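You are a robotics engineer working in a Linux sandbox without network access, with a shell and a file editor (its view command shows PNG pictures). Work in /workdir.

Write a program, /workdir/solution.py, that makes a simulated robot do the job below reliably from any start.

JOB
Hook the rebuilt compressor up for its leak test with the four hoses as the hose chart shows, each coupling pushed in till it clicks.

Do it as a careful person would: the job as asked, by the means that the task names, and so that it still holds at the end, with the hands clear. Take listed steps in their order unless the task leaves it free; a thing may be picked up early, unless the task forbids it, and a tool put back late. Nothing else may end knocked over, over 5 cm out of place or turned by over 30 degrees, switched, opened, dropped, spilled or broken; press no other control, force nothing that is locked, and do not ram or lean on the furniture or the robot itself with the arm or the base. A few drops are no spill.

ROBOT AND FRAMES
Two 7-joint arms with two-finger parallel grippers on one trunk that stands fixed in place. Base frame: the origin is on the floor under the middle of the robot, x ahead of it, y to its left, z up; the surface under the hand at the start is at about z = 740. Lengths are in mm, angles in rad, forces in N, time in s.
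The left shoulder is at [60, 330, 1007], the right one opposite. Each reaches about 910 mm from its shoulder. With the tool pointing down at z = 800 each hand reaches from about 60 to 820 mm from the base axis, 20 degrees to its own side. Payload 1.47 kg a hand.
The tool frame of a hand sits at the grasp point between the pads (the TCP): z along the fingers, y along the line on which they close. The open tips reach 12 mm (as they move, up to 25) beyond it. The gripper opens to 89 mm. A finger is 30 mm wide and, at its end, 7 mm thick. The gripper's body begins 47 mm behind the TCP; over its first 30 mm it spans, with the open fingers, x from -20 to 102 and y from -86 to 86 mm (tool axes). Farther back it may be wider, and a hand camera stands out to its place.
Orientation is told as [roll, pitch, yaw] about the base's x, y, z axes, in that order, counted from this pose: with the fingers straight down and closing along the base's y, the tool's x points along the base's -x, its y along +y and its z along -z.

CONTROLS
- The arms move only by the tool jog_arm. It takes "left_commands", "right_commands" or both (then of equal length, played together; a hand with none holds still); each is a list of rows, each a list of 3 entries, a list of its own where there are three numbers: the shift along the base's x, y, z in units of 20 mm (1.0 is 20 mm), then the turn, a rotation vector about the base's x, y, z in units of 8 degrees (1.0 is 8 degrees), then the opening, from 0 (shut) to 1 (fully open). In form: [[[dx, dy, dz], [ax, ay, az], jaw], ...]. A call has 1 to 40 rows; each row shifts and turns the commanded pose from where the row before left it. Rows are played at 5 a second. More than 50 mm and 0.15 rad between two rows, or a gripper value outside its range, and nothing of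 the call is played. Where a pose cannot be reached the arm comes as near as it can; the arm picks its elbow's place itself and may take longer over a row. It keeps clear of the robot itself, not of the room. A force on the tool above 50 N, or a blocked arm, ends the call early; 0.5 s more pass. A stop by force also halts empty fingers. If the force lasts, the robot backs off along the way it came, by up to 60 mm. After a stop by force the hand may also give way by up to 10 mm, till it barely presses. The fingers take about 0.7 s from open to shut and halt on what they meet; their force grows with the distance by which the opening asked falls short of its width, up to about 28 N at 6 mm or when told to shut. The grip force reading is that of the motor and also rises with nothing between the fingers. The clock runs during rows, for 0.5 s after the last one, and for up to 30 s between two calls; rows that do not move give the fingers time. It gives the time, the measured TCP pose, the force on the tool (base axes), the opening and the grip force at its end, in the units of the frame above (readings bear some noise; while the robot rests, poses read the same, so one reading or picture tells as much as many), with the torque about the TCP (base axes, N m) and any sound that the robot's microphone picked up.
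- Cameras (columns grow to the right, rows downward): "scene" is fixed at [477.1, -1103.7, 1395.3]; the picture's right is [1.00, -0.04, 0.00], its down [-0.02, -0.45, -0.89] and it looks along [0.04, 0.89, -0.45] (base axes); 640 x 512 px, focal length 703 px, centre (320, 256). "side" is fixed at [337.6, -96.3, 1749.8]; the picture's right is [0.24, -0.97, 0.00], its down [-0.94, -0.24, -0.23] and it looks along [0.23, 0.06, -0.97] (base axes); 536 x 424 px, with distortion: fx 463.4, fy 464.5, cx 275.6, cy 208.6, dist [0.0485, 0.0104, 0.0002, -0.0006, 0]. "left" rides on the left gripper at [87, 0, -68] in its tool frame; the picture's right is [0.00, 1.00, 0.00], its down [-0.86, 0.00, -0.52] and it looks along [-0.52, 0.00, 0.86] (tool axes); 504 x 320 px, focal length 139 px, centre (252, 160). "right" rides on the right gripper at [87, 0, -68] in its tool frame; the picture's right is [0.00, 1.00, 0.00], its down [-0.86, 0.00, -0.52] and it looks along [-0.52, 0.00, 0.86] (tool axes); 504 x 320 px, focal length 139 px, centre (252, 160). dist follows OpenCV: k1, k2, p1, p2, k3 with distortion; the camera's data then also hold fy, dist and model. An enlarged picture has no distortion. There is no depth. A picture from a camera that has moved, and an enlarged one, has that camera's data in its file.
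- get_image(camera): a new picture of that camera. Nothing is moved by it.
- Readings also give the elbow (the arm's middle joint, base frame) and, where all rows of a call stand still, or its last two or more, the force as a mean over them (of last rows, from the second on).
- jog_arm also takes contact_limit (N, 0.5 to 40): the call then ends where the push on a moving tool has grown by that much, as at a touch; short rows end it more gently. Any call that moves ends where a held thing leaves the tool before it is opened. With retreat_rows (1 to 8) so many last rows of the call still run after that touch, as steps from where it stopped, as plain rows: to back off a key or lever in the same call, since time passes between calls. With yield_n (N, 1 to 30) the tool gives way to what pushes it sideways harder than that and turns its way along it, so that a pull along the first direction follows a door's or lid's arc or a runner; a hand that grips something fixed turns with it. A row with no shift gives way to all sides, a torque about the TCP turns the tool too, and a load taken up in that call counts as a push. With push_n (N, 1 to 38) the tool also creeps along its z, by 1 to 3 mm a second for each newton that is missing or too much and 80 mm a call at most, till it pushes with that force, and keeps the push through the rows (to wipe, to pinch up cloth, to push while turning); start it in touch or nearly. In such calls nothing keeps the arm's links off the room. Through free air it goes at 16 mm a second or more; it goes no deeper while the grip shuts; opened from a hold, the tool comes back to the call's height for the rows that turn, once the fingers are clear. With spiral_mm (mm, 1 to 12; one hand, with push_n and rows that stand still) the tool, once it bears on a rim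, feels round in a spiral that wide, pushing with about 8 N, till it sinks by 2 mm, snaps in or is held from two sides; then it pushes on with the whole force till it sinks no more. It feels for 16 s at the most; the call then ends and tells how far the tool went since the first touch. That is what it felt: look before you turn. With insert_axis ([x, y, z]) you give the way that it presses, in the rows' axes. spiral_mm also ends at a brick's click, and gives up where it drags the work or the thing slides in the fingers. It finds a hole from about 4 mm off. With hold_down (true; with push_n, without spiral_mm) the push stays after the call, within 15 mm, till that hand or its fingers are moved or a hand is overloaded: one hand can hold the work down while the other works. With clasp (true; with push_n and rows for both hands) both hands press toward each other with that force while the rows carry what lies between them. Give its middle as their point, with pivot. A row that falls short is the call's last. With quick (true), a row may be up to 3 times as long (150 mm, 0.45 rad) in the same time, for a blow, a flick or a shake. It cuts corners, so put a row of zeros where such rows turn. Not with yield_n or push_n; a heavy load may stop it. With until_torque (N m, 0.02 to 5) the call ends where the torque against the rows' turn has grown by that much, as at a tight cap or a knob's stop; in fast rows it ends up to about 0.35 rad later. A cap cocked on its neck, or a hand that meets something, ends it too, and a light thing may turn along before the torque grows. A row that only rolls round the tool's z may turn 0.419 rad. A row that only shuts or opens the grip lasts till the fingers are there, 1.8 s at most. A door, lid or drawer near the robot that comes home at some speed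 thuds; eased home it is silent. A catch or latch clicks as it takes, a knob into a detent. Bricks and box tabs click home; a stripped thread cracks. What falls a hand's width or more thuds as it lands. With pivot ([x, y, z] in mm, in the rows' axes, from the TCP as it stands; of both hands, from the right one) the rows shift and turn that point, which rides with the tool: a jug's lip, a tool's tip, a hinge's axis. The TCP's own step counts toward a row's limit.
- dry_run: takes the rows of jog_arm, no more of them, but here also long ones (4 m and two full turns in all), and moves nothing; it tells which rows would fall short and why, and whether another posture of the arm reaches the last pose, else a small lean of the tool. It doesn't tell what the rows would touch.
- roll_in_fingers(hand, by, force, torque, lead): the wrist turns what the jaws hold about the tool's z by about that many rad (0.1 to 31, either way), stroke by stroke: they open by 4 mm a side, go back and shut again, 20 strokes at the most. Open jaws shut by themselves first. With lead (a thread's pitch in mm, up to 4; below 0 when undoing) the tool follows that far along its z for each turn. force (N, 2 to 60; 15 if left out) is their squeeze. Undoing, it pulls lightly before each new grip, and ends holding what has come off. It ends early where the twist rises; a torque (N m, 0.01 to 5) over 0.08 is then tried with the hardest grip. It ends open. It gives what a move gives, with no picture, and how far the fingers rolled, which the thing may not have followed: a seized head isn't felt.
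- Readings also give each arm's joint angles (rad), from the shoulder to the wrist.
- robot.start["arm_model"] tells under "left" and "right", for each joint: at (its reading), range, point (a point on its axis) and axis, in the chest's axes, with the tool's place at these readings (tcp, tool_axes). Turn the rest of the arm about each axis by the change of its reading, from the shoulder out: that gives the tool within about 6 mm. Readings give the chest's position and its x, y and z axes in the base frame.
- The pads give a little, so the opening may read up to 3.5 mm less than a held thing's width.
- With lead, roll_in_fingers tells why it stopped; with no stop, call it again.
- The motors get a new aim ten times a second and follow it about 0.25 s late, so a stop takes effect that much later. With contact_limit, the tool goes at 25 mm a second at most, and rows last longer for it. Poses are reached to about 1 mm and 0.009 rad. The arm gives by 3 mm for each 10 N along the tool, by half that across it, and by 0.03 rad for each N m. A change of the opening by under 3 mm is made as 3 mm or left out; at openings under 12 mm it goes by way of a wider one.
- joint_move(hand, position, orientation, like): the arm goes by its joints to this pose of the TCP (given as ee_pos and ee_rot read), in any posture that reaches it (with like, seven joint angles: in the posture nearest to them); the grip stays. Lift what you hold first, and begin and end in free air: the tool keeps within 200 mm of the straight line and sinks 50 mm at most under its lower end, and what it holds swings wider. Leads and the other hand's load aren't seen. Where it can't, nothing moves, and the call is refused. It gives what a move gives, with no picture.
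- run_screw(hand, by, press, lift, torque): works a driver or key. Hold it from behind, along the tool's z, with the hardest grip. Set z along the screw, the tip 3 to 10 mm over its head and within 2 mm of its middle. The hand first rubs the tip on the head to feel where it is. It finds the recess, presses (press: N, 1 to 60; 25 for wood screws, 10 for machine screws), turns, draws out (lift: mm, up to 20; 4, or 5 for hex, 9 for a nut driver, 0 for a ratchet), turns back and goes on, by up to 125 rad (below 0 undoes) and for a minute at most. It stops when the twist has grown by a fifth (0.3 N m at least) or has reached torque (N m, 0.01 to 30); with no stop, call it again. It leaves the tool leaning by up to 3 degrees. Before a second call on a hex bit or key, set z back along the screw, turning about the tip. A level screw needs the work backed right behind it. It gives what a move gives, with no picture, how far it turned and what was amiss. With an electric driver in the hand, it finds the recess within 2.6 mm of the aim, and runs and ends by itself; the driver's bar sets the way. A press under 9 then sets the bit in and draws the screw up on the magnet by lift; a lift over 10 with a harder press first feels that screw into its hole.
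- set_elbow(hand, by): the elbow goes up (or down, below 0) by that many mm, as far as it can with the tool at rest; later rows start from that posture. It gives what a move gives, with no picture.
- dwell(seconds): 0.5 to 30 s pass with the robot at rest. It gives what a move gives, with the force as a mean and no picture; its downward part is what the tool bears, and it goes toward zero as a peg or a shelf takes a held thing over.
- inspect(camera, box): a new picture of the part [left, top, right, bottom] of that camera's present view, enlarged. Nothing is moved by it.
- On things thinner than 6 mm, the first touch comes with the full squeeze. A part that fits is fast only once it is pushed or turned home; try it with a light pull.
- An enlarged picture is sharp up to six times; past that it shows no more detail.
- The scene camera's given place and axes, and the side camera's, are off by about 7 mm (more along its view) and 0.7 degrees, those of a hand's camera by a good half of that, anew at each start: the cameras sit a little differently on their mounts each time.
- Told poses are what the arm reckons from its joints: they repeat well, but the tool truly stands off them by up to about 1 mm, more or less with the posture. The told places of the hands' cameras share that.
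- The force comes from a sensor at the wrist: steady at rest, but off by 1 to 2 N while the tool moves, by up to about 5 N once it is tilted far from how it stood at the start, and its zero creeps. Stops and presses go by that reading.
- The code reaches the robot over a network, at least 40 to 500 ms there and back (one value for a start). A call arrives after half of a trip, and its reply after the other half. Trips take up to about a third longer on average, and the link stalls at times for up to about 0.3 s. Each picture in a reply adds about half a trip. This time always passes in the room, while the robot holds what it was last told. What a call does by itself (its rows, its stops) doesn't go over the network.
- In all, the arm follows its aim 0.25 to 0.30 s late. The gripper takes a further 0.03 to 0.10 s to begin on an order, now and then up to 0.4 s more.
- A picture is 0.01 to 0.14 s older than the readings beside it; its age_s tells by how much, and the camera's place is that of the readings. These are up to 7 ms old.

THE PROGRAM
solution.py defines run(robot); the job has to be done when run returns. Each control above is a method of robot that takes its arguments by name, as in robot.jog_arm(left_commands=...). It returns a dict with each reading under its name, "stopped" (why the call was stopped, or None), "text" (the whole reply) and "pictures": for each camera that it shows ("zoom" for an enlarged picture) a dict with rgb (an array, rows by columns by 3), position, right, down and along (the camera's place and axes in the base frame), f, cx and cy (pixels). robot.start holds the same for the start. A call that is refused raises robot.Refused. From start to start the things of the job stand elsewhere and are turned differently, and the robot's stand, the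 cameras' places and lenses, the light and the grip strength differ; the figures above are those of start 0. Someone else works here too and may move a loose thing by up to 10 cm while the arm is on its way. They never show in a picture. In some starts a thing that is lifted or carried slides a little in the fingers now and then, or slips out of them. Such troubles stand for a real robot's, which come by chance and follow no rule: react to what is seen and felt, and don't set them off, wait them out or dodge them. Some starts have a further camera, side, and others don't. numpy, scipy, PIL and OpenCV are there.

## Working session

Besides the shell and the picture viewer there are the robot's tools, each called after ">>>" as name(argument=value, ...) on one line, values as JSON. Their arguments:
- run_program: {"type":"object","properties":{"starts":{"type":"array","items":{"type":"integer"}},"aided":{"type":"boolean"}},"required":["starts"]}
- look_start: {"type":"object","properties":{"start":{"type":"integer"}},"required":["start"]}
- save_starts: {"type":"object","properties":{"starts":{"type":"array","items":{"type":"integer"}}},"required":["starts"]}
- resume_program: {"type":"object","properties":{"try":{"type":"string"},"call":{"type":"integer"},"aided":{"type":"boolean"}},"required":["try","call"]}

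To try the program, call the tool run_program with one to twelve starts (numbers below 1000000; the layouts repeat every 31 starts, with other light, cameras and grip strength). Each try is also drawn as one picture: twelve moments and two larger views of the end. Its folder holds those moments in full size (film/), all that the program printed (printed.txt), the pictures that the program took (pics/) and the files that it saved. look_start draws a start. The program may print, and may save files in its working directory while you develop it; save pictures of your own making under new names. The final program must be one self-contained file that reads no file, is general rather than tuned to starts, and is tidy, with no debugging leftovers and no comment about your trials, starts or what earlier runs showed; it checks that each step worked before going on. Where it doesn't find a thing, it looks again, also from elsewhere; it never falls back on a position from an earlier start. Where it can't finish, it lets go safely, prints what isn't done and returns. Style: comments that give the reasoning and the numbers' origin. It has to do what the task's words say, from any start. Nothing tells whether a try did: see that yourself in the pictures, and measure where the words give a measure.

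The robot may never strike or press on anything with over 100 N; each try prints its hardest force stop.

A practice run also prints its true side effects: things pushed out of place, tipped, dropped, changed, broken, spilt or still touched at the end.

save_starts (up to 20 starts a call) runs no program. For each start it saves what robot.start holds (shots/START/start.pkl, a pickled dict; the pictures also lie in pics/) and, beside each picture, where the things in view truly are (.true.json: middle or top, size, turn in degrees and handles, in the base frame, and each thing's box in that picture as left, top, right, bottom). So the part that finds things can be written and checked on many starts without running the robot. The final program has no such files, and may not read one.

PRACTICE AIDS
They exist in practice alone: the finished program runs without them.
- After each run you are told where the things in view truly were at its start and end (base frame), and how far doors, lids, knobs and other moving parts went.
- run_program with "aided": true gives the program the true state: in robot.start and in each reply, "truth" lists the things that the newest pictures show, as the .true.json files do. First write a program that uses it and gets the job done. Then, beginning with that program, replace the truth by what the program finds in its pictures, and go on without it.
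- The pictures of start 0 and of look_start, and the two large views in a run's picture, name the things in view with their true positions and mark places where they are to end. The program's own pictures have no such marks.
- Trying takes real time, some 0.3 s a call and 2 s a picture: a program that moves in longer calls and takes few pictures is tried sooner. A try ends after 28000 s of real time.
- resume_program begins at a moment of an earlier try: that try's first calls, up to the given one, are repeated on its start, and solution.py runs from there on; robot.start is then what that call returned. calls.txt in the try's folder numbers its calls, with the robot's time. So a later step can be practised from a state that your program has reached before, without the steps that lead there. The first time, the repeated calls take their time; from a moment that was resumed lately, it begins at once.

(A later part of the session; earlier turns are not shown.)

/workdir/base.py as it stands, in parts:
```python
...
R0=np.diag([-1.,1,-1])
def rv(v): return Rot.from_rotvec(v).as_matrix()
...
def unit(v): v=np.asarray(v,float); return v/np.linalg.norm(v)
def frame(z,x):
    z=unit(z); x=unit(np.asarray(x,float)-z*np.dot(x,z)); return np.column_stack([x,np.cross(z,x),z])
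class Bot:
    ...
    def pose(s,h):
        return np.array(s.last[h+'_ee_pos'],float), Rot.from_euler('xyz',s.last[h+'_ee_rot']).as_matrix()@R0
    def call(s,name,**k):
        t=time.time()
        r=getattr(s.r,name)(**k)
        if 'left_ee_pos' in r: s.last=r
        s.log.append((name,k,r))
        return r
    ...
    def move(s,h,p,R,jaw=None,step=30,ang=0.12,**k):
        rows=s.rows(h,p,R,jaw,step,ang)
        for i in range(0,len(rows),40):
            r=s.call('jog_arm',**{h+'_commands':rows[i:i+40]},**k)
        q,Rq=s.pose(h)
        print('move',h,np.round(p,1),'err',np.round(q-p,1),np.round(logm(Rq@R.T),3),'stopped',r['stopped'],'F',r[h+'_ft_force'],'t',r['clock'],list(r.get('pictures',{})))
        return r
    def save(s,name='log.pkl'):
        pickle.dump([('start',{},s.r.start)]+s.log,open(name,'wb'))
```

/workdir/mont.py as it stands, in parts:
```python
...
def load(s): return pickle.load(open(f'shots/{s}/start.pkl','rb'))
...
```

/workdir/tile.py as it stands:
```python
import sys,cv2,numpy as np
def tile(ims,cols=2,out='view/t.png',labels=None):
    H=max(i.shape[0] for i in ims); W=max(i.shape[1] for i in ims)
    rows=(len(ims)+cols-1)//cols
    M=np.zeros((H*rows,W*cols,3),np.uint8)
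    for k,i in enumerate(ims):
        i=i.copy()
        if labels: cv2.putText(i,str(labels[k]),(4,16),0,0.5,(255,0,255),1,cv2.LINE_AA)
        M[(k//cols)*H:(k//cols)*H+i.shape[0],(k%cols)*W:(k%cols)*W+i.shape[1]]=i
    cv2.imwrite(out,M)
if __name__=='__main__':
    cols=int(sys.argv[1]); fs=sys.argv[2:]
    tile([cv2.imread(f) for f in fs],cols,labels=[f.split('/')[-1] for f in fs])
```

View /workdir/view/t.png

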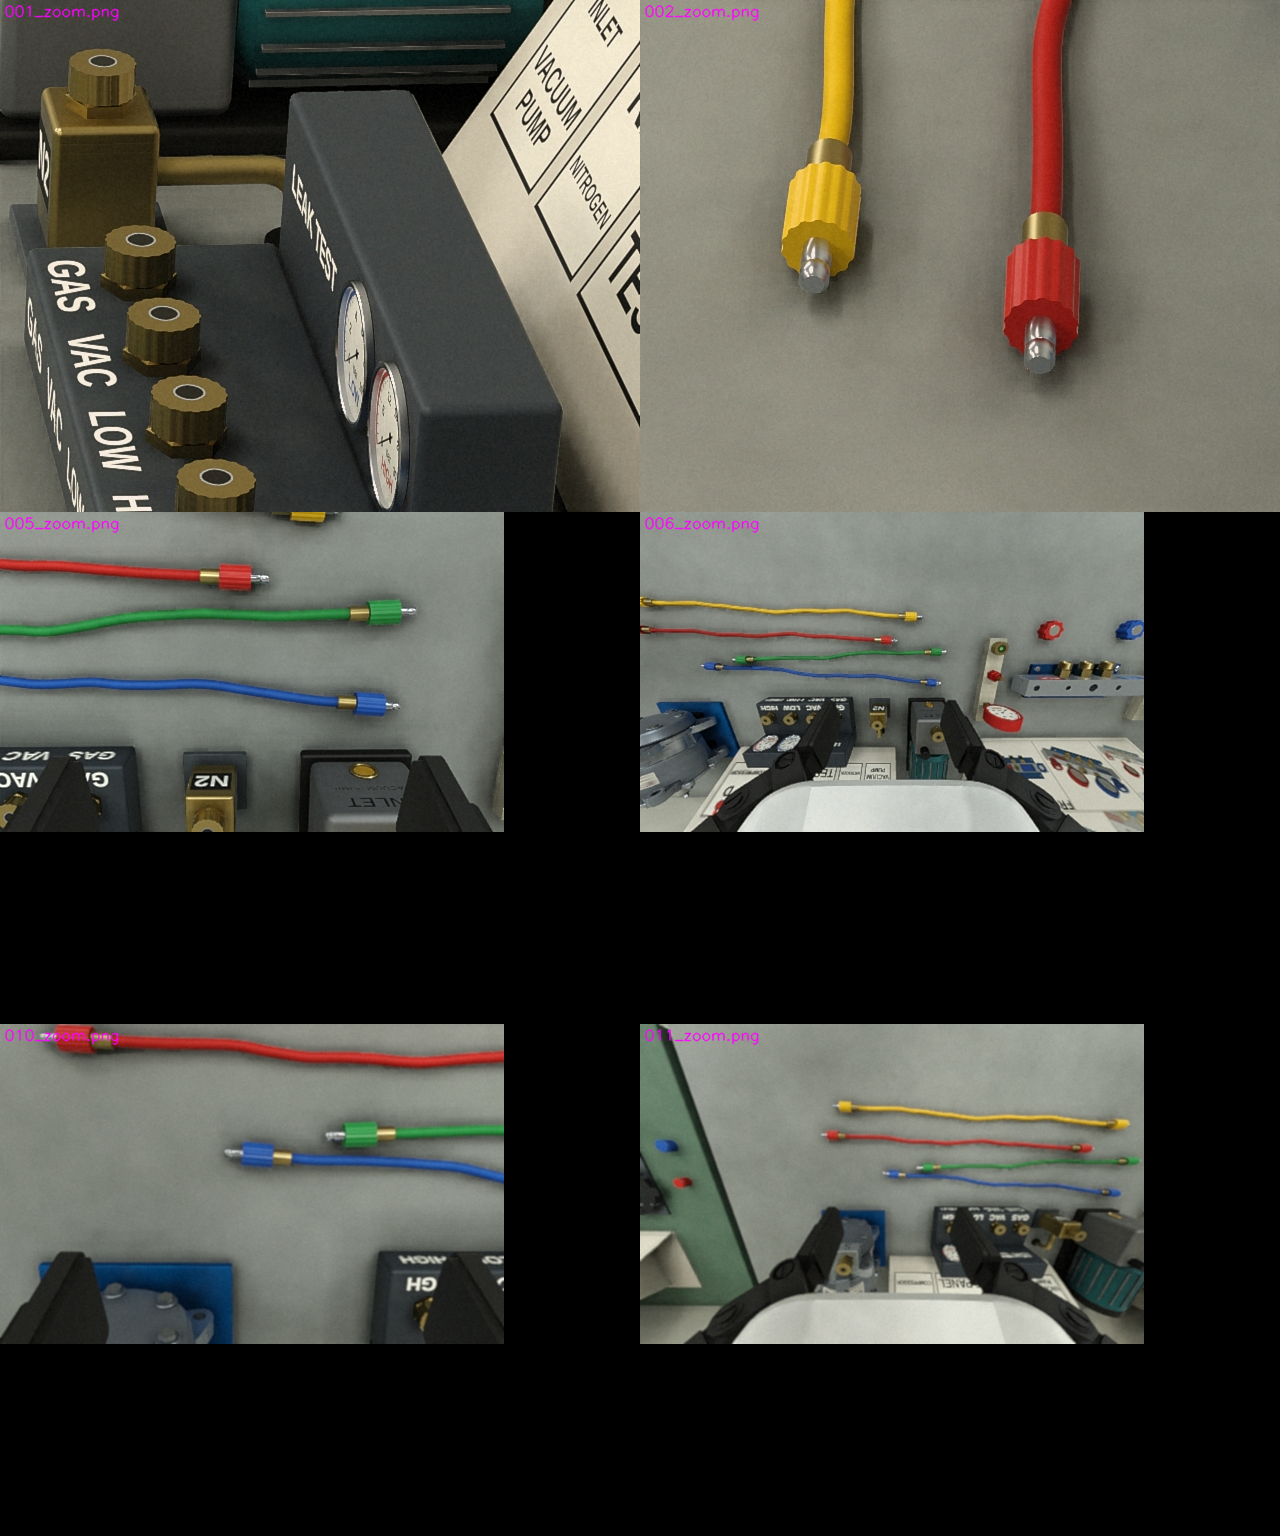

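```bash
cd /workdir; cat >> base.py <<'EOF'
def project(pic,P):
    d=np.asarray(P,float)-pic['position']
    z=d@pic['along']
    return np.stack([pic['cx']+pic['f']*(d@pic['right'])/z, pic['cy']+pic['f']*(d@pic['down'])/z],-1)
def ray(pic,uv):
    uv=np.asarray(uv,float)
    d=pic['along']+((uv[...,0:1]-pic['cx'])/pic['f'])*pic['right']+((uv[...,1:2]-pic['cy'])/pic['f'])*pic['down']
    return d/np.linalg.norm(d,axis=-1,keepdims=True)
def onz(pic,uv,z):
    d=ray(pic,uv); return pic['position']+d*((z-pic['position'][2])/d[...,2:3])
CAMP=np.array([87.,0,-68]); CAMR=np.array([[0,1,0],[-0.8564,0,-0.5163],[-0.5163,0,0.8564]])
def handcam(p,R):
    A=CAMR@R.T
    return dict(position=p+R@CAMP,right=A[0],down=A[1],along=A[2],f=138.8,cx=252.,cy=160.)
def zoom_at(b,cam,P,k):
    if cam in('left','right'): pic=handcam(*b.pose(cam)); W,H=504,320
    else: pic=b.r.start['pictures'][cam]; H,W=pic['rgb'].shape[:2]
    u,v=project(pic,P); w,h=W/k,H/k
    l=int(round(np.clip(u-w/2,0,W-w))); t=int(round(np.clip(v-h/2,0,H-h)))
    return b.call('inspect',camera=cam,box=[l,t,int(round(l+w)),int(round(t+h))])['pictures']['zoom']
EOF
cat base.py > solution.py; cat >> solution.py <<'EOF'
def run(robot):
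    b=Bot(robot)
    b.move('right',[400,-400,1050],R0)
    for y,yaw in ((220,0),(220,35),(20,0),(20,-35)):
        for pitch,z in ((15,950),(-20,950)):
            R=rv([0,0,np.radians(yaw)])@rv([0,np.radians(pitch),0])@R0
            cam=handcam(np.zeros(3),R)
            tgt=np.array([700,y,810.])
            # target a little above the picture's centre
            d=ray(cam,[252,135]); t=(z+cam['position'][2]-810)/-d[2]
            p=tgt-d*t-cam['position']
            b.move('left',p,R); b.call('dwell',seconds=0.5)
            zoom_at(b,'left',tgt,3)
    b.move('left',[450,300,1050],R0)
    for y,yaw in ((20,0),(20,35),(-240,0),(-240,-35)):
        for pitch,z in ((15,1000),(-20,1000)):
            R=rv([0,0,np.radians(yaw)])@rv([0,np.radians(pitch),0])@R0
            cam=handcam(np.zeros(3),R)
            tgt=np.array([690,y,810. if y>0 else 880])
            d=ray(cam,[252,135]); t=(z+cam['position'][2]-tgt[2])/-d[2]
            p=tgt-d*t-cam['position']
            b.move('right',p,R); b.call('dwell',seconds=0.5)
            zoom_at(b,'right',tgt,3)
    b.save()
EOF
```

```text
(no output)
```

>>> run_program(starts=[0])

```text
start 0: the program ran to its end; ended at 66 s after 50 calls; force stops 0; side effects: none; picture: runs/005_start0/film.png
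truly, at the start (base frame, mm): green hose middle [541.0, 84.0, 745.0]; green coupling middle [549.0, -128.0, 748.0], turned 16.0 degrees; green coupling middle [534.0, 297.0, 748.0], turned -164.0 degrees; yellow hose middle [446.0, -28.0, 745.0]; yellow coupling middle [431.0, -295.0, 748.0], turned 13.0 degrees; yellow coupling middle [461.0, 240.0, 748.0], turned -162.0 degrees; blue hose middle [584.0, 45.0, 745.0]; blue coupling middle [605.0, 292.0, 748.0], turned -167.0 degrees; blue coupling middle [564.0, -202.0, 748.0], turned 9.0 degrees; red hose middle [496.0, -68.0, 745.0]; red coupling middle [508.0, 189.0, 748.0], turned -165.0 degrees; red coupling middle [484.0, -325.0, 748.0], turned 12.0 degrees; sight glass middle [525.0, 425.0, 758.0], turned -90.0 degrees; high-side valve middle [585.0, 425.0, 766.0], turned -90.0 degrees; high-side gauge middle [660.0, 425.0, 792.0], turned -90.0 degrees; high-side handwheel middle [490.0, 535.0, 748.0], turned 90.0 degrees
truly, at the end (base frame, mm): green hose middle [541.0, 84.0, 745.0]; green coupling middle [549.0, -128.0, 748.0], turned 16.0 degrees; green coupling middle [534.0, 297.0, 748.0], turned -164.0 degrees; yellow hose middle [446.0, -28.0, 745.0]; yellow coupling middle [431.0, -295.0, 748.0], turned 13.0 degrees; yellow coupling middle [461.0, 240.0, 748.0], turned -162.0 degrees; blue hose middle [584.0, 45.0, 745.0]; blue coupling middle [605.0, 292.0, 748.0], turned -167.0 degrees; blue coupling middle [564.0, -202.0, 748.0], turned 9.0 degrees; red hose middle [496.0, -68.0, 745.0]; red coupling middle [508.0, 189.0, 748.0], turned -165.0 degrees; red coupling middle [484.0, -325.0, 748.0], turned 12.0 degrees; sight glass middle [525.0, 425.0, 758.0], turned -90.0 degrees; high-side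 valve middle [585.0, 425.0, 766.0], turned -90.0 degrees; high-side gauge middle [660.0, 425.0, 792.0], turned -90.0 degrees; hose chart middle [890.0, -2.0, 873.0], turned -91.0 degrees
move right [ 400 -400 1050] err [ 0.8 -0.4 -0.5] [0.003 0.002 0.002] stopped None F [0.2, 0.2, 0.0] t 2.4 []
move left [743. 220. 950.] err [-58.   -2.4  11.1] [ 0.005 -0.046 -0.003] stopped None F [-0.3, 0.7, -0.4] t 5.4 []
move left [654.3 220.  950. ] err [-0.5 -0.8  0.1] [-0.005 -0.004 -0.002] stopped None F [0.2, -0.8, 0.2] t 8.7 []
move left [735.2 244.6 950. ] err [-14.9  -5.1   1.5] [ 0.031 -0.106 -0.108] stopped None F [-0.3, 0.6, -0.1] t 13.1 []
move left [662.6 193.8 950. ] err [0.5 0.5 0. ] [-0.003  0.001 -0.001] stopped None F [0.4, -0.5, 0.1] t 16.6 []
move left [743.  20. 950.] err [-35.1  75.1  -1.2] [ 0.083 -0.256  0.254] stopped None F [-0.1, 0.5, -0.2] t 19.8 []
move left [654.3  20.  950. ] err [ 0.2  0.5 -1.2] [-0.005  0.004 -0.004] stopped None F [0.2, -0.5, 0.1] t 23.8 []
move left [735.2  -4.6 950. ] err [-42.8  14.   -0.9] [-0.097 -0.305  0.305] stopped None F [0.1, 0.2, -0.3] t 27.2 []
move left [662.6  46.2 950. ] err [-1.6 -2.4  0.3] [ 0.004 -0.005 -0.003] stopped None F [-0.4, -0.8, -0.1] t 30.4 []
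move left [ 450  300 1050] err [-0.3  0.3  0.2] [ 0.002 -0.002 -0.003] stopped None F [0.0, -0.2, -0.1] t 35.1 []
move right [ 727.8   20.  1000. ] err [ -90.1 -114.3   14.1] [ 0.002 -0.072  0.003] stopped None F [0.0, -0.1, 0.1] t 38.9 []
move right [ 601.   20. 1000.] err [ 0.5 -0.4 -0.4] [-0.002  0.    -0.006] stopped None F [-0.1, -0.1, -0.4] t 42.3 []
move right [ 721.    41.7 1000. ] err [-65.8 -12.4  -1.3] [ 0.105 -0.323 -0.32 ] stopped None F [0.1, -0.5, -0.7] t 45.5 []
move right [ 617.1  -31.  1000. ] err [-0.5  1.6  0. ] [ 0.003 -0.001 -0.001] stopped None F [0.3, -0.2, -0.3] t 49.5 []
move right [ 735. -240. 1000.] err [-36.6  60.8  -0.3] [ 0.054 -0.174  0.177] stopped None F [0.2, 0.0, -0.2] t 54.0 []
move right [ 661.6 -240.  1000. ] err [-0.3 -0.2 -0.3] [ 0.007 -0.002 -0.003] stopped None F [0.1, -0.3, 0.4] t 57.2 []
move right [ 726.9 -265.8 1000. ] err [-15.7   5.7  -0.6] [-0.045 -0.134  0.139] stopped None F [-0.3, 0.1, -0.1] t 60.9 []
move right [ 666.7 -223.7 1000. ] err [0.1 0.7 0.3] [-0.001 -0.002 -0.   ] stopped None F [0.1, -0.2, 0.1] t 64.4 []
```

```bash
cd /workdir; python3 tile.py 4 runs/005_start0/pics/*zoom.png
```

```text
(no output)
```

View /workdir/view/t.png

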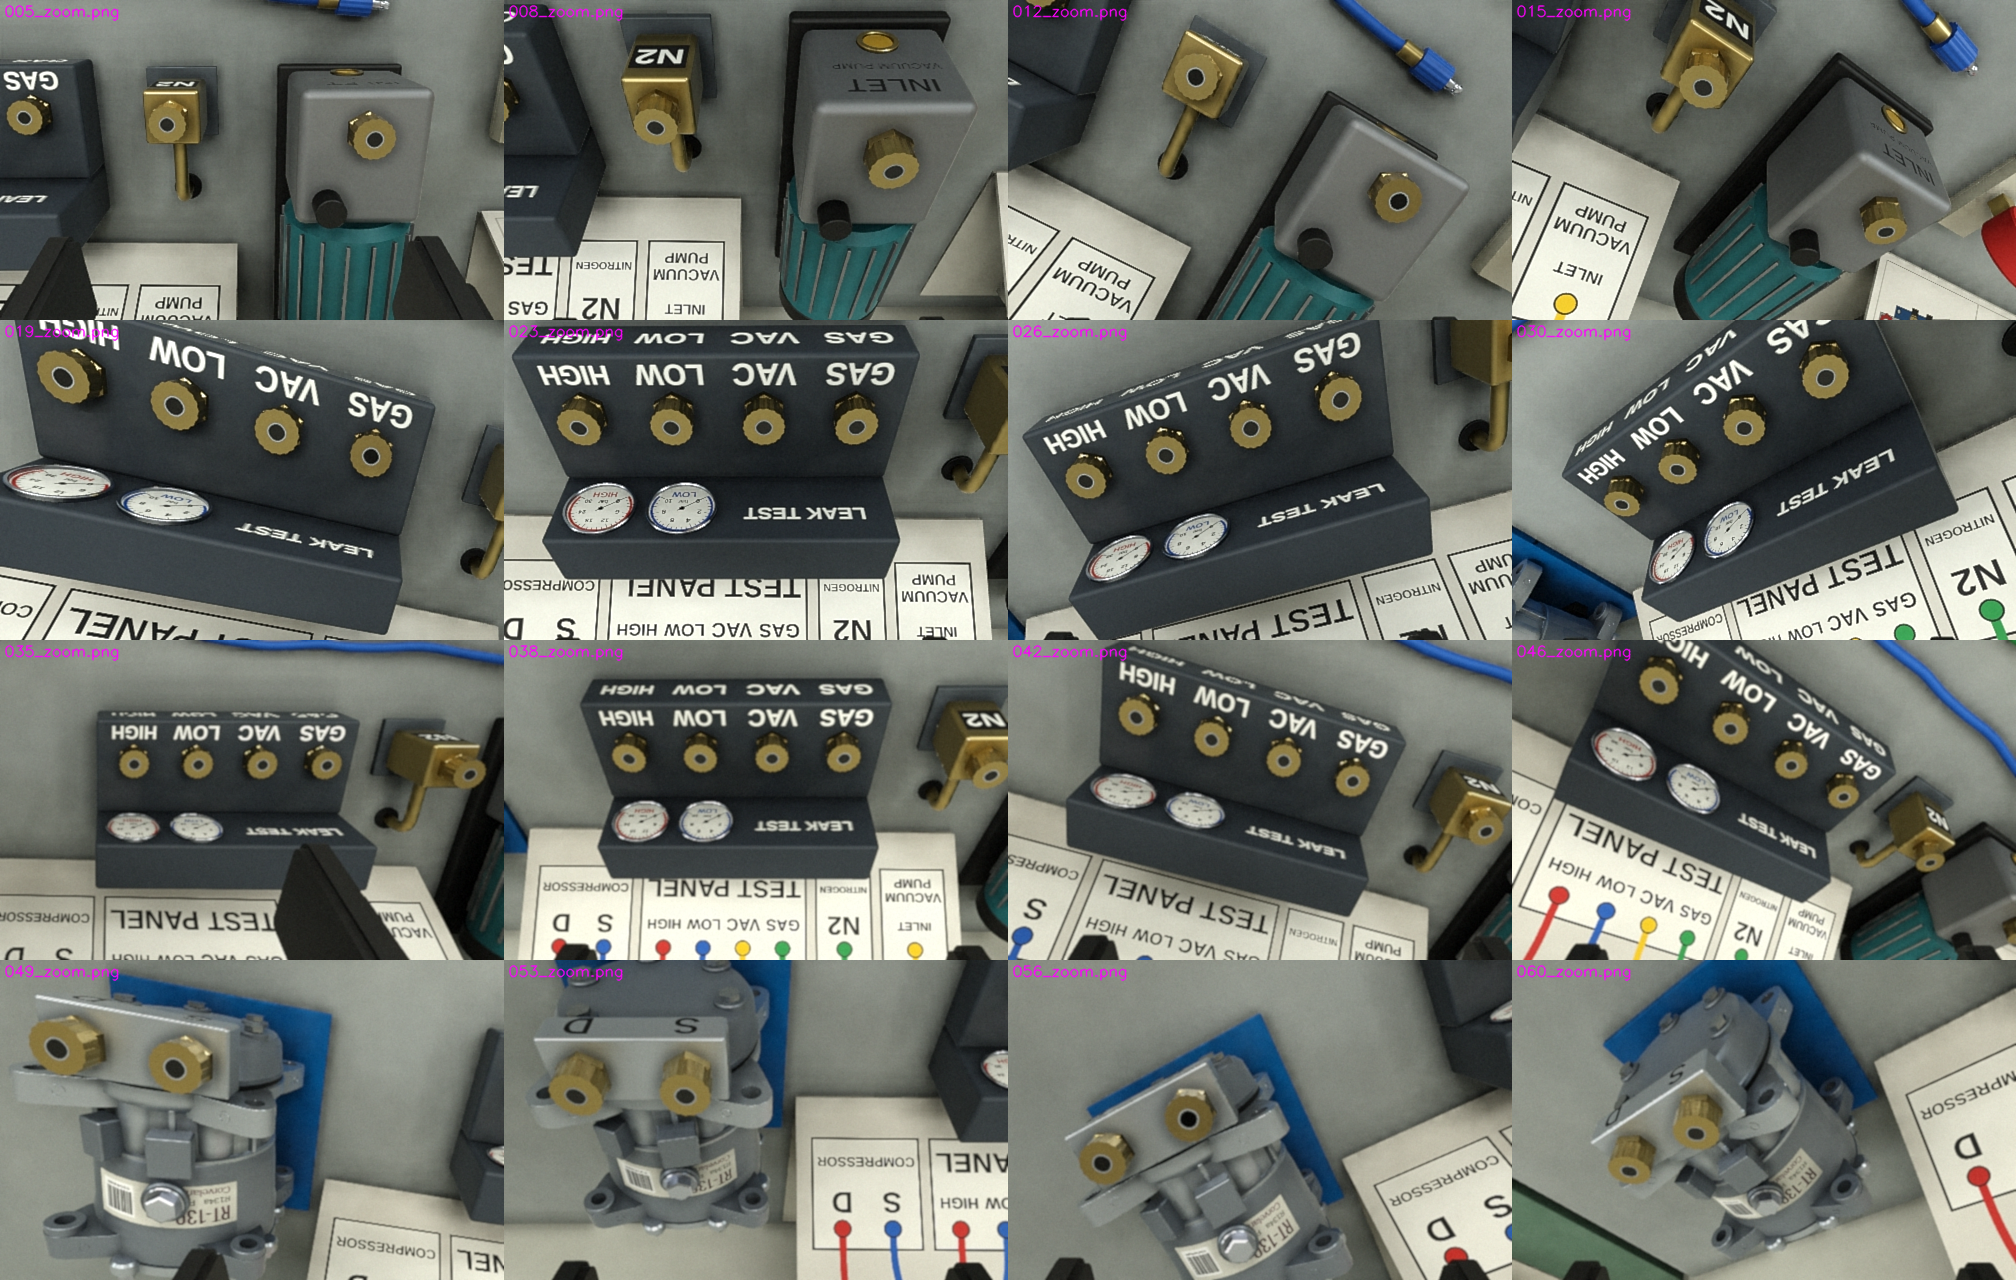

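```bash
cd /workdir; cat > sock0.py <<'EOF'
from base import *
import cv2, sys
from scipy import ndimage as ndi
from scipy.optimize import least_squares
def brassness(rgb):
    f=cv2.GaussianBlur(rgb.astype(np.float32),(0,0),0.7)+4
    r,g,b=f[...,0],f[...,1],f[...,2]
    return np.log((r+g)/2/b), np.log(r/g)
def holes(pic):
    yb,rg=brassness(pic['rgb'])
    m=(yb>0.4)&(rg>-0.05)&(rg<0.45)
    fill=ndi.binary_fill_holes(m)&~m
    lab,n=ndi.label(fill); out=[]
    for i in range(1,n+1):
        ys,xs=np.nonzero(lab==i)
        if len(xs)<40: continue
        C=np.cov(xs,ys); ev=np.linalg.eigvalsh(C)
        if len(xs)<0.93*4*np.pi*np.sqrt(ev[0]*ev[1]) or ev[0]<0.15*ev[1]: continue
        ring=ndi.binary_dilation(lab==i,iterations=3)&~(lab==i)
        out.append((xs.mean(),ys.mean(),len(xs)))
    return out
L=pickle.load(open('runs/005_start0/log.pkl','rb'))
S0=np.array([[690,270,840],[700,170,810],[690,75,785],[690,35,785],[690,-5,785],[690,-45,785],[690,-225,885],[690,-270,885]],float)
obs=[]
for name,k,r in L:
    if name=='inspect':
        pic=r['pictures']['zoom']; hs=holes(pic)
        obs.append((k['camera'],pic,hs))
        print(k['camera'],[tuple(np.round(h,1)) for h in hs])
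# coarse association by ray intersection
rays=[(i,pic['position'],ray(pic,np.array(h[:2]))) for i,(c,pic,hs) in enumerate(obs) for h in hs]
pts=[]
for a in range(len(rays)):
    for b in range(a):
        if rays[a][0]==rays[b][0]: continue
        A=np.column_stack([rays[a][2],-rays[b][2]]); t,res,_,_=np.linalg.lstsq(A,rays[b][1]-rays[a][1],rcond=None)
        P=rays[a][1]+t[0]*rays[a][2]
        if len(res) and res[0]<9 and abs(rays[a][2]@rays[b][2])<0.95 and 760<P[2]<920: pts.append(P)
pts=np.array(pts)
cl=[]
while len(pts):
    D=np.linalg.norm(pts[:,None]-pts[None],axis=2)<8; i=D.sum(1).argmax(); cl.append((D[i].sum(),pts[D[i]].mean(0))); pts=pts[~D[i]]
for c in cl[:16]: print(c[0],np.round(c[1],1))
pickle.dump(obs,open('obs0.pkl','wb'))
EOF
python3 sock0.py 2>&1 | sed 's/np.float64//g'
```

```text
left [((23.8), (117.6), (215.0)), ((166.5), (124.4), (240.0)), ((374.5), (139.3), (303.0))]
left [((150.9), (127.4), (271.0)), ((389.5), (171.7), (300.0))]
left [((187.2), (76.7), (354.0)), ((390.5), (201.0), (364.0))]
left [((190.7), (87.5), (353.0)), ((373.5), (231.8), (202.0))]
left [((62.5), (57.4), (434.0)), ((173.9), (85.9), (388.0)), ((276.2), (112.0), (342.0)), ((370.5), (136.0), (307.0))]
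left [((259.4), (107.3), (258.0)), ((352.3), (107.0), (262.0)), ((74.4), (108.0), (263.0)), ((166.8), (107.7), (261.0))]
left [((332.3), (79.4), (312.0)), ((242.3), (108.2), (289.0)), ((157.5), (135.4), (266.0)), ((77.1), (161.0), (252.0))]
left [((313.2), (57.3), (342.0)), ((231.8), (108.1), (259.0)), ((165.0), (149.6), (202.0)), ((109.3), (184.4), (165.0))]
right [((133.7), (124.0), (145.0)), ((197.9), (124.2), (147.0)), ((262.3), (124.9), (151.0)), ((326.6), (125.0), (151.0)), ((469.6), (134.4), (158.0))]
right [((267.8), (118.3), (156.0)), ((339.6), (118.2), (164.0)), ((124.5), (118.6), (149.0)), ((196.0), (118.5), (147.0)), ((486.7), (135.4), (178.0))]
right [((127.7), (77.4), (217.0)), ((203.1), (99.5), (207.0)), ((275.3), (120.9), (192.0)), ((344.4), (141.1), (187.0)), ((477.7), (191.3), (182.0))]
right [((146.6), (45.8), (239.0)), ((218.0), (88.9), (194.0)), ((278.9), (125.2), (159.0)), ((331.2), (156.8), (132.0)), ((418.0), (222.5), (80.0))]
right [((56.3), (88.3), (513.0)), ((174.5), (108.5), (469.0))]
right [((71.3), (136.1), (353.0)), ((180.6), (136.0), (359.0))]
right [((180.1), (158.7), (417.0)), ((93.6), (203.4), (357.0))]
right [((183.4), (173.4), (275.0)), ((116.8), (211.0), (211.0))]
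5 [676.9 170.6 814. ]
5 [676.8 281.4 845.9]
5 [678.2  72.2 790.3]
4 [669.5 -70.9 787.5]
4 [669.3 -20.7 788.2]
4 [ 672.5 -270.8  886.5]
4 [ 672.5 -319.1  885.9]
3 [677.2  22.6 793.1]
3 [677.1 -26.1 793.4]
3 [670.1  29.7 786.4]
3 [669.8  79.9 787.3]
1 [680.1 -76.4 790.3]
1 [674.7 -72.7 796.8]
1 [652.7 -31.2 840.4]
1 [662.1  21.7 814.4]
1 [651.4   9.  845.4]
```

```bash
cd /workdir; cat > sock1.py <<'EOF'
from base import *
from scipy.optimize import least_squares
obs=pickle.load(open('obs0.pkl','rb'))
S0=np.array([[677,281,846],[677,170,814],[674,76,790],[674,26,790],[674,-24,790],[674,-74,790],[672,-271,886],[672,-319,886]],float)
O=[]
for c,pic,hs in obs:
    uv=project(pic,S0)
    for h in hs:
        d=np.linalg.norm(uv-h[:2],axis=1); O.append((c,pic,d.argmin(),np.array(h[:2])))
def corr(pic,e):
    A=np.column_stack([pic['right'],pic['down'],pic['along']]); q=dict(pic); q['position']=pic['position']+A@e[:3]
    B=A@rv(e[3:6]); q['right'],q['down'],q['along']=B.T; return q
def res(x,sel):
    S=x[:24].reshape(8,3); E={'left':x[24:30],'right':x[30:36]}
    r=[project(corr(pic,E[c]),S[i])-uv for c,pic,i,uv in O if c in sel]
    return np.concatenate(r+[x[24:27]/4*.5,x[27:30]/.007*.5,x[30:33]/4*.5,x[33:36]/.007*.5,(x[:24]-S0.ravel())/100])
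np.set_printoptions(suppress=True,precision=3,linewidth=150)
for sel in (['left'],['right'],['left','right']):
    s=least_squares(res,np.r_[S0.ravel(),np.zeros(12)],args=(sel,))
    print(sel,'rms px',np.sqrt(np.mean(s.fun[:-36]**2)));print(s.x[:24].reshape(8,3).round(1));print(s.x[24:].reshape(2,6))
EOF
python3 sock1.py
```

```text
['left'] rms px 0.09300136579897482
[[ 674.6  285.1  844.1]
 [ 674.7  170.   811.1]
 [ 674.9   74.8  791.8]
 [ 674.9   24.7  791.8]
 [ 675.   -25.4  791.9]
 [ 675.   -75.5  791.9]
 [ 672.  -271.   886. ]
 [ 672.  -319.   886. ]]
[[ 2.116 -1.008 -6.841  0.001 -0.001 -0.   ]
 [ 0.     0.     0.     0.     0.     0.   ]]
['right'] rms px 0.23966257513529254
[[ 677.   281.   846. ]
 [ 673.8  169.   811.3]
 [ 673.7   74.8  791.9]
 [ 673.8   25.2  791.5]
 [ 673.6  -24.7  791.6]
 [ 673.5  -74.6  791.5]
 [ 673.8 -275.   889.8]
 [ 673.6 -322.8  889.7]]
[[ 0.     0.     0.     0.     0.    -0.   ]
 [-2.356  3.492  1.534 -0.002 -0.009 -0.003]]
['left', 'right'] rms px 0.2841570279902394
[[ 674.5  284.9  843.9]
 [ 674.5  169.8  810.7]
 [ 674.5   74.8  791.9]
 [ 674.4   24.9  792.1]
 [ 674.3  -25.1  792.1]
 [ 674.2  -75.1  792.1]
 [ 674.1 -275.4  890.2]
 [ 674.  -323.4  890.1]]
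[[ 1.844 -2.006 -6.962 -0.002 -0.001  0.002]
 [-2.045  3.375  0.616 -0.005 -0.011 -0.006]]
```

```bash
cd /workdir; cat >> base.py <<'EOF'
UP=np.array([0,0,1.])
def couplings(truth,col):
    out=[]
    hose=[t for t in truth if t['name']==col+' hose']
    for t in truth:
        if t['name']==col+' coupling':
            c=np.array(t['centre']); E=np.array(hose[0]['corners']); e=E[np.linalg.norm(E-c,axis=1).argmin()]
            out.append((c,unit(c-e)))
    return sorted(out,key=lambda q:-q[0][1])
def show(r,h,tag=''):
    print(tag,r['clock'],r[h+'_ee_pos'],r[h+'_ee_rot'],'F',r[h+'_ft_force'],'M',r[h+'_moment'],'w',r[h+'_grip_width'],'g',r[h+'_grasp_force'],'q',r[h+'_joint angles'],'stop',r['stopped'])
    ex=[l for l in r['text'].split('\n') if not l.startswith(('left_','right_','chest','clock')) and 'joints allow' not in l]
    if ex: print('    ',ex)
def tr(b,col):
    r=b.call('get_image',camera='side' if 'side' in b.r.start['pictures'] else 'scene')
    r=b.call('get_image',camera='scene')
    print('   truth',[(t['centre'],t['tilt'],t['yaw']) for t in r['truth'] if t['name']==col+' coupling'])
EOF
cat base.py > solution.py; cat >> solution.py <<'EOF'
def run(robot):
    b=Bot(robot)
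    h='left'; th=np.radians(15)
    c,a=couplings(robot.start['truth'],'yellow')[0]
    print(c,a)
    S=np.array([674.6,285,844])
    # grip point: on the axis, 17 mm beyond the TCP
    Rg=frame(-UP*np.cos(th)+a*np.sin(th),-a)
    g=c-a*4
    gt=np.array([0,0,21.])
    pg=g-Rg@gt
    b.move('right',[400,-300,1050],R0)
    r=b.move(h,pg+[0,0,80],Rg,jaw=0.4); show(r,h)
    zoom_at(b,h,c,3)
    r=b.move(h,pg+[0,0,10],Rg); show(r,h)
    r=b.move(h,pg+[0,0,-15],Rg,step=5,contact_limit=4); show(r,h,'touch')
    p,_=b.pose(h)
    r=b.move(h,p+[0,0,4],Rg); show(r,h)
    zoom_at(b,h,c,4)
    b.jaw[h]=0
    r=b.call('jog_arm',left_commands=[[[0,0,0],[0,0,0],0]]*3); show(r,h,'shut')
    zoom_at(b,h,c,5); zoom_at(b,'scene',c,6); tr(b,'yellow')
    p,R=b.pose(h); gt=R.T@(c-p); at=R.T@a; print('in hand',gt,at)
    r=b.move(h,p+[0,0,120],Rg); show(r,h,'lift'); tr(b,'yellow')
    Ri=frame(np.array([1,0,0])*np.cos(th)-UP*np.sin(th),UP)
    hover=S+[0,0,24.5+20]
    r=b.move(h,hover-Ri@gt+[-60,0,40],Ri); show(r,h,'turn'); tr(b,'yellow')
    r=b.move(h,hover-Ri@gt,Ri); show(r,h,'hover'); tr(b,'yellow')
    zoom_at(b,h,hover,4); zoom_at(b,'scene',hover,6)
    r=b.move(h,hover-Ri@gt-[0,0,45],Ri,step=3,contact_limit=5); show(r,h,'touch')
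    zoom_at(b,h,hover,4); zoom_at(b,'scene',hover,6); tr(b,'yellow')
    b.save()
EOF
```

```text
(no output)
```

>>> run_program(starts=[0], aided=true)

```text
start 0: the program ran to its end; ended at 26 s after 28 calls; force stops 0; side effects: lk yellow hose b is still touched; picture: runs/006_start0/film.png
truly, at the start (base frame, mm): green hose middle [541.0, 84.0, 745.0]; green coupling middle [549.0, -128.0, 748.0], turned 16.0 degrees; green coupling middle [534.0, 297.0, 748.0], turned -164.0 degrees; yellow hose middle [446.0, -28.0, 745.0]; yellow coupling middle [431.0, -295.0, 748.0], turned 13.0 degrees; yellow coupling middle [461.0, 240.0, 748.0], turned -162.0 degrees; blue hose middle [584.0, 45.0, 745.0]; blue coupling middle [605.0, 292.0, 748.0], turned -167.0 degrees; blue coupling middle [564.0, -202.0, 748.0], turned 9.0 degrees; red hose middle [496.0, -68.0, 745.0]; red coupling middle [508.0, 189.0, 748.0], turned -165.0 degrees; red coupling middle [484.0, -325.0, 748.0], turned 12.0 degrees; sight glass middle [525.0, 425.0, 758.0], turned -90.0 degrees; high-side valve middle [585.0, 425.0, 766.0], turned -90.0 degrees; high-side gauge middle [660.0, 425.0, 792.0], turned -90.0 degrees; high-side handwheel middle [490.0, 535.0, 748.0], turned 90.0 degrees
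truly, at the end (base frame, mm): green hose middle [541.0, 84.0, 745.0]; green coupling middle [549.0, -128.0, 748.0], turned 16.0 degrees; green coupling middle [534.0, 297.0, 748.0], turned -164.0 degrees; yellow hose middle [600.0, 124.0, 899.0]; yellow coupling middle [489.0, -52.0, 757.0], turned 135.0 degrees; yellow coupling middle [675.0, 285.0, 866.0], turned -180.0 degrees; blue hose middle [584.0, 45.0, 745.0]; blue coupling middle [605.0, 292.0, 748.0], turned -167.0 degrees; blue coupling middle [564.0, -202.0, 748.0], turned 9.0 degrees; red hose middle [496.0, -68.0, 745.0]; red coupling middle [508.0, 189.0, 748.0], turned 178.0 degrees; red coupling middle [484.0, -325.0, 748.0], turned -3.0 degrees; high-side gauge middle [660.0, 425.0, 792.0], turned -90.0 degrees; high-side valve middle [585.0, 425.0, 766.0], turned -90.0 degrees; sight glass middle [525.0, 425.0, 758.0], turned -90.0 degrees; high-side handwheel middle [490.0, 535.0, 748.0], turned 90.0 degrees
1, -0.3] t 9.2 []
 9.2 [460.4, 230.9, 771.2] [0.002, -0.26, 1.529] F [-0.1, -0.1, -0.3] M [0.04, -0.01, 0.0] w 36.0 g 0.1 q [0.45, 0.239, -0.119, 2.382, -0.377, 0.634, -0.96] stop None
shut 11.2 [460.5, 230.9, 771.3] [0.002, -0.26, 1.529] F [0.0, -0.1, -0.3] M [0.03, 0.01, 0.0] w 16.5 g 28.3 q [0.45, 0.239, -0.119, 2.382, -0.379, 0.635, -0.96] stop None
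   truth [([431.0, -295.0, 748.0], 90, -3.0), ([461.0, 240.0, 748.0], 90, -144.0)]
in hand [-2.81668156 -0.16904651 24.85935897] [-0.96638866 -0.00216872  0.25707638]
move left [460.5 230.9 891.3] err [ 0.  -0.1  0.7] [-0.002  0.    -0.   ] stopped None F [0.1, 0.0, -1.0] t 13.9 []
lift 13.9 [460.5, 230.8, 892.0] [0.0, -0.26, 1.527] F [0.1, 0.0, -1.0] M [0.05, 0.01, 0.01] w 16.5 g 27.9 q [0.447, -0.031, -0.087, 2.302, -0.304, 0.974, -1.07] stop None
   truth [([432.0, -273.0, 748.0], 90, -3.0), ([461.0, 240.0, 868.0], 90, -150.0)]
move left [591.3 284.8 937.7] err [ 0.9 -0.  -1.2] [0.002 0.002 0.004] stopped None F [1.0, -1.7, -1.1] t 18.9 []
turn 18.9 [592.2, 284.8, 936.5] [-0.008, 1.307, 3.138] F [1.0, -1.7, -1.1] M [0.11, -0.02, 0.19] w 16.5 g 28.1 q [2.342, -0.763, -2.037, 2.588, 0.302, -1.325, -0.705] stop None
   truth [([490.0, -56.0, 759.0], 46, 150.0), ([615.0, 285.0, 927.0], 1, -180.0)]
move left [651.3 284.8 897.7] err [-0.1  0.1 -0.4] [-0.002 -0.004 -0.003] stopped None F [0.6, -1.1, -1.0] t 21.0 []
hover 21.0 [651.2, 284.9, 897.3] [0.007, 1.313, -3.138] F [0.6, -1.1, -1.0] M [0.1, -0.05, 0.14] w 16.5 g 28.1 q [2.48, -0.929, -2.199, 2.354, 0.194, -1.271, -0.74] stop None
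   truth [([490.0, -51.0, 757.0], 52, 138.0), ([674.0, 284.0, 889.0], 1, 180.0)]
move left [651.3 284.8 852.7] err [ 0.6  0.3 21.5] [ 0.003 -0.005  0.001] stopped stopped in row 11 (left hand): the force on the tool changed by as much as was asked; the commanded pose now lies on the row's line, as far along as the tool got F [1.8, -1.7, -1.1] t 25.1 []
touch 25.1 [651.9, 285.1, 874.2] [-0.012, 1.314, 3.131] F [1.8, -1.7, -1.1] M [0.09, -0.02, 0.19] w 16.5 g 27.7 q [2.51, -1.004, -2.241, 2.323, 0.148, -1.311, -0.752] stop stopped in row 11 (left hand): the force on the tool changed by as much as was asked; the commanded pose now lies on the row's line, as far along as the tool got
     ["stopped in row 11 (left hand): the force on the tool changed by as much as was asked; the commanded pose now lies on the row's line, as far along as the tool got"]
   truth [([489.0, -52.0, 757.0], 53, 135.0), ([675.0, 285.0, 866.0], 0, -180.0)]
```

```bash
cd /workdir; R=runs/006_start0; head -12 $R/printed.txt | cut -c1-260; ls $R/pics | grep png | tr '\n' ' '; Z=($R/pics/*zoom.png); S=($R/pics/*scene.png); D=($R/pics/*side.png); python3 tile.py 3 ${Z[@]:1} ${S[-1]} ${D[-1]}
```

```text
[461. 240. 748.] [0.04343722 0.99905616 0.        ]
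move right [ 400 -300 1050] err [0.3 0.  0.6] [ 0.002  0.003 -0.   ] stopped None F [-0.2, 0.1, 0.0] t 1.8 []
move left [460.6 230.6 848.3] err [0.7 0.3 0.3] [-0.004 -0.004  0.001] stopped None F [0.0, -0.3, -0.1] t 5.2 []
 5.2 [461.3, 230.9, 848.6] [-0.004, -0.258, 1.529] F [0.0, -0.3, -0.1] M [0.06, 0.0, 0.01] w 36.0 g 0.0 q [0.464, 0.051, -0.117, 2.351, -0.326, 0.845, -1.035] stop None
move left [460.6 230.6 778.3] err [-0.1  0.1 -0.3] [ 0.005  0.003 -0.003] stopped None F [0.0, 0.1, -0.2] t 6.8 []
 6.8 [460.5, 230.7, 778.0] [0.003, -0.267, 1.524] F [0.0, 0.1, -0.2] M [0.0, -0.01, 0.0] w 36.0 g 0.1 q [0.457, 0.222, -0.12, 2.379, -0.379, 0.658, -0.965] stop None
move left [460.6 230.6 753.3] err [-0.5 -0.3 14.4] [ 0.003  0.004 -0.002] stopped stopped in row 4 (left hand): the force on the tool changed by as much as was asked; the commanded pose now lies on the row's line, as far along as the tool got F [0.1, -0.2, -0.
touch 8.3 [460.1, 230.3, 767.7] [0.004, -0.265, 1.524] F [0.1, -0.2, -0.4] M [0.05, 0.01, 0.02] w 36.0 g 0.0 q [0.454, 0.251, -0.12, 2.381, -0.387, 0.628, -0.955] stop stopped in row 4 (left hand): the force on the tool changed by as much as was asked; the com
     ["stopped in row 4 (left hand): the force on the tool changed by as much as was asked; the commanded pose now lies on the row's line, as far along as the tool got"]
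move left [460.1 230.3 771.7] err [ 0.3  0.6 -0.5] [-0.002  0.002  0.002] stopped None F [-0.1, -0.1, -0.3] t 9.2 []
 9.2 [460.4, 230.9, 771.2] [0.002, -0.26, 1.529] F [-0.1, -0.1, -0.3] M [0.04, -0.01, 0.0] w 36.0 g 0.1 q [0.45, 0.239, -0.119, 2.382, -0.377, 0.634, -0.96] stop None
shut 11.2 [460.5, 230.9, 771.3] [0.002, -0.26, 1.529] F [0.0, -0.1, -0.3] M [0.03, 0.01, 0.0] w 16.5 g 28.3 q [0.45, 0.239, -0.119, 2.382, -0.379, 0.635, -0.96] stop None
000_left.png 000_right.png 000_scene.png 000_side.png 004_zoom.png 008_zoom.png 011_zoom.png 012_zoom.png 013_side.png 014_scene.png 016_side.png 017_scene.png 019_side.png 020_scene.png 022_side.png 023_scene.png 024_zoom.png 025_zoom.png 027_zoom.png 028_zoom.png 029_side.png 030_scene.png 
```

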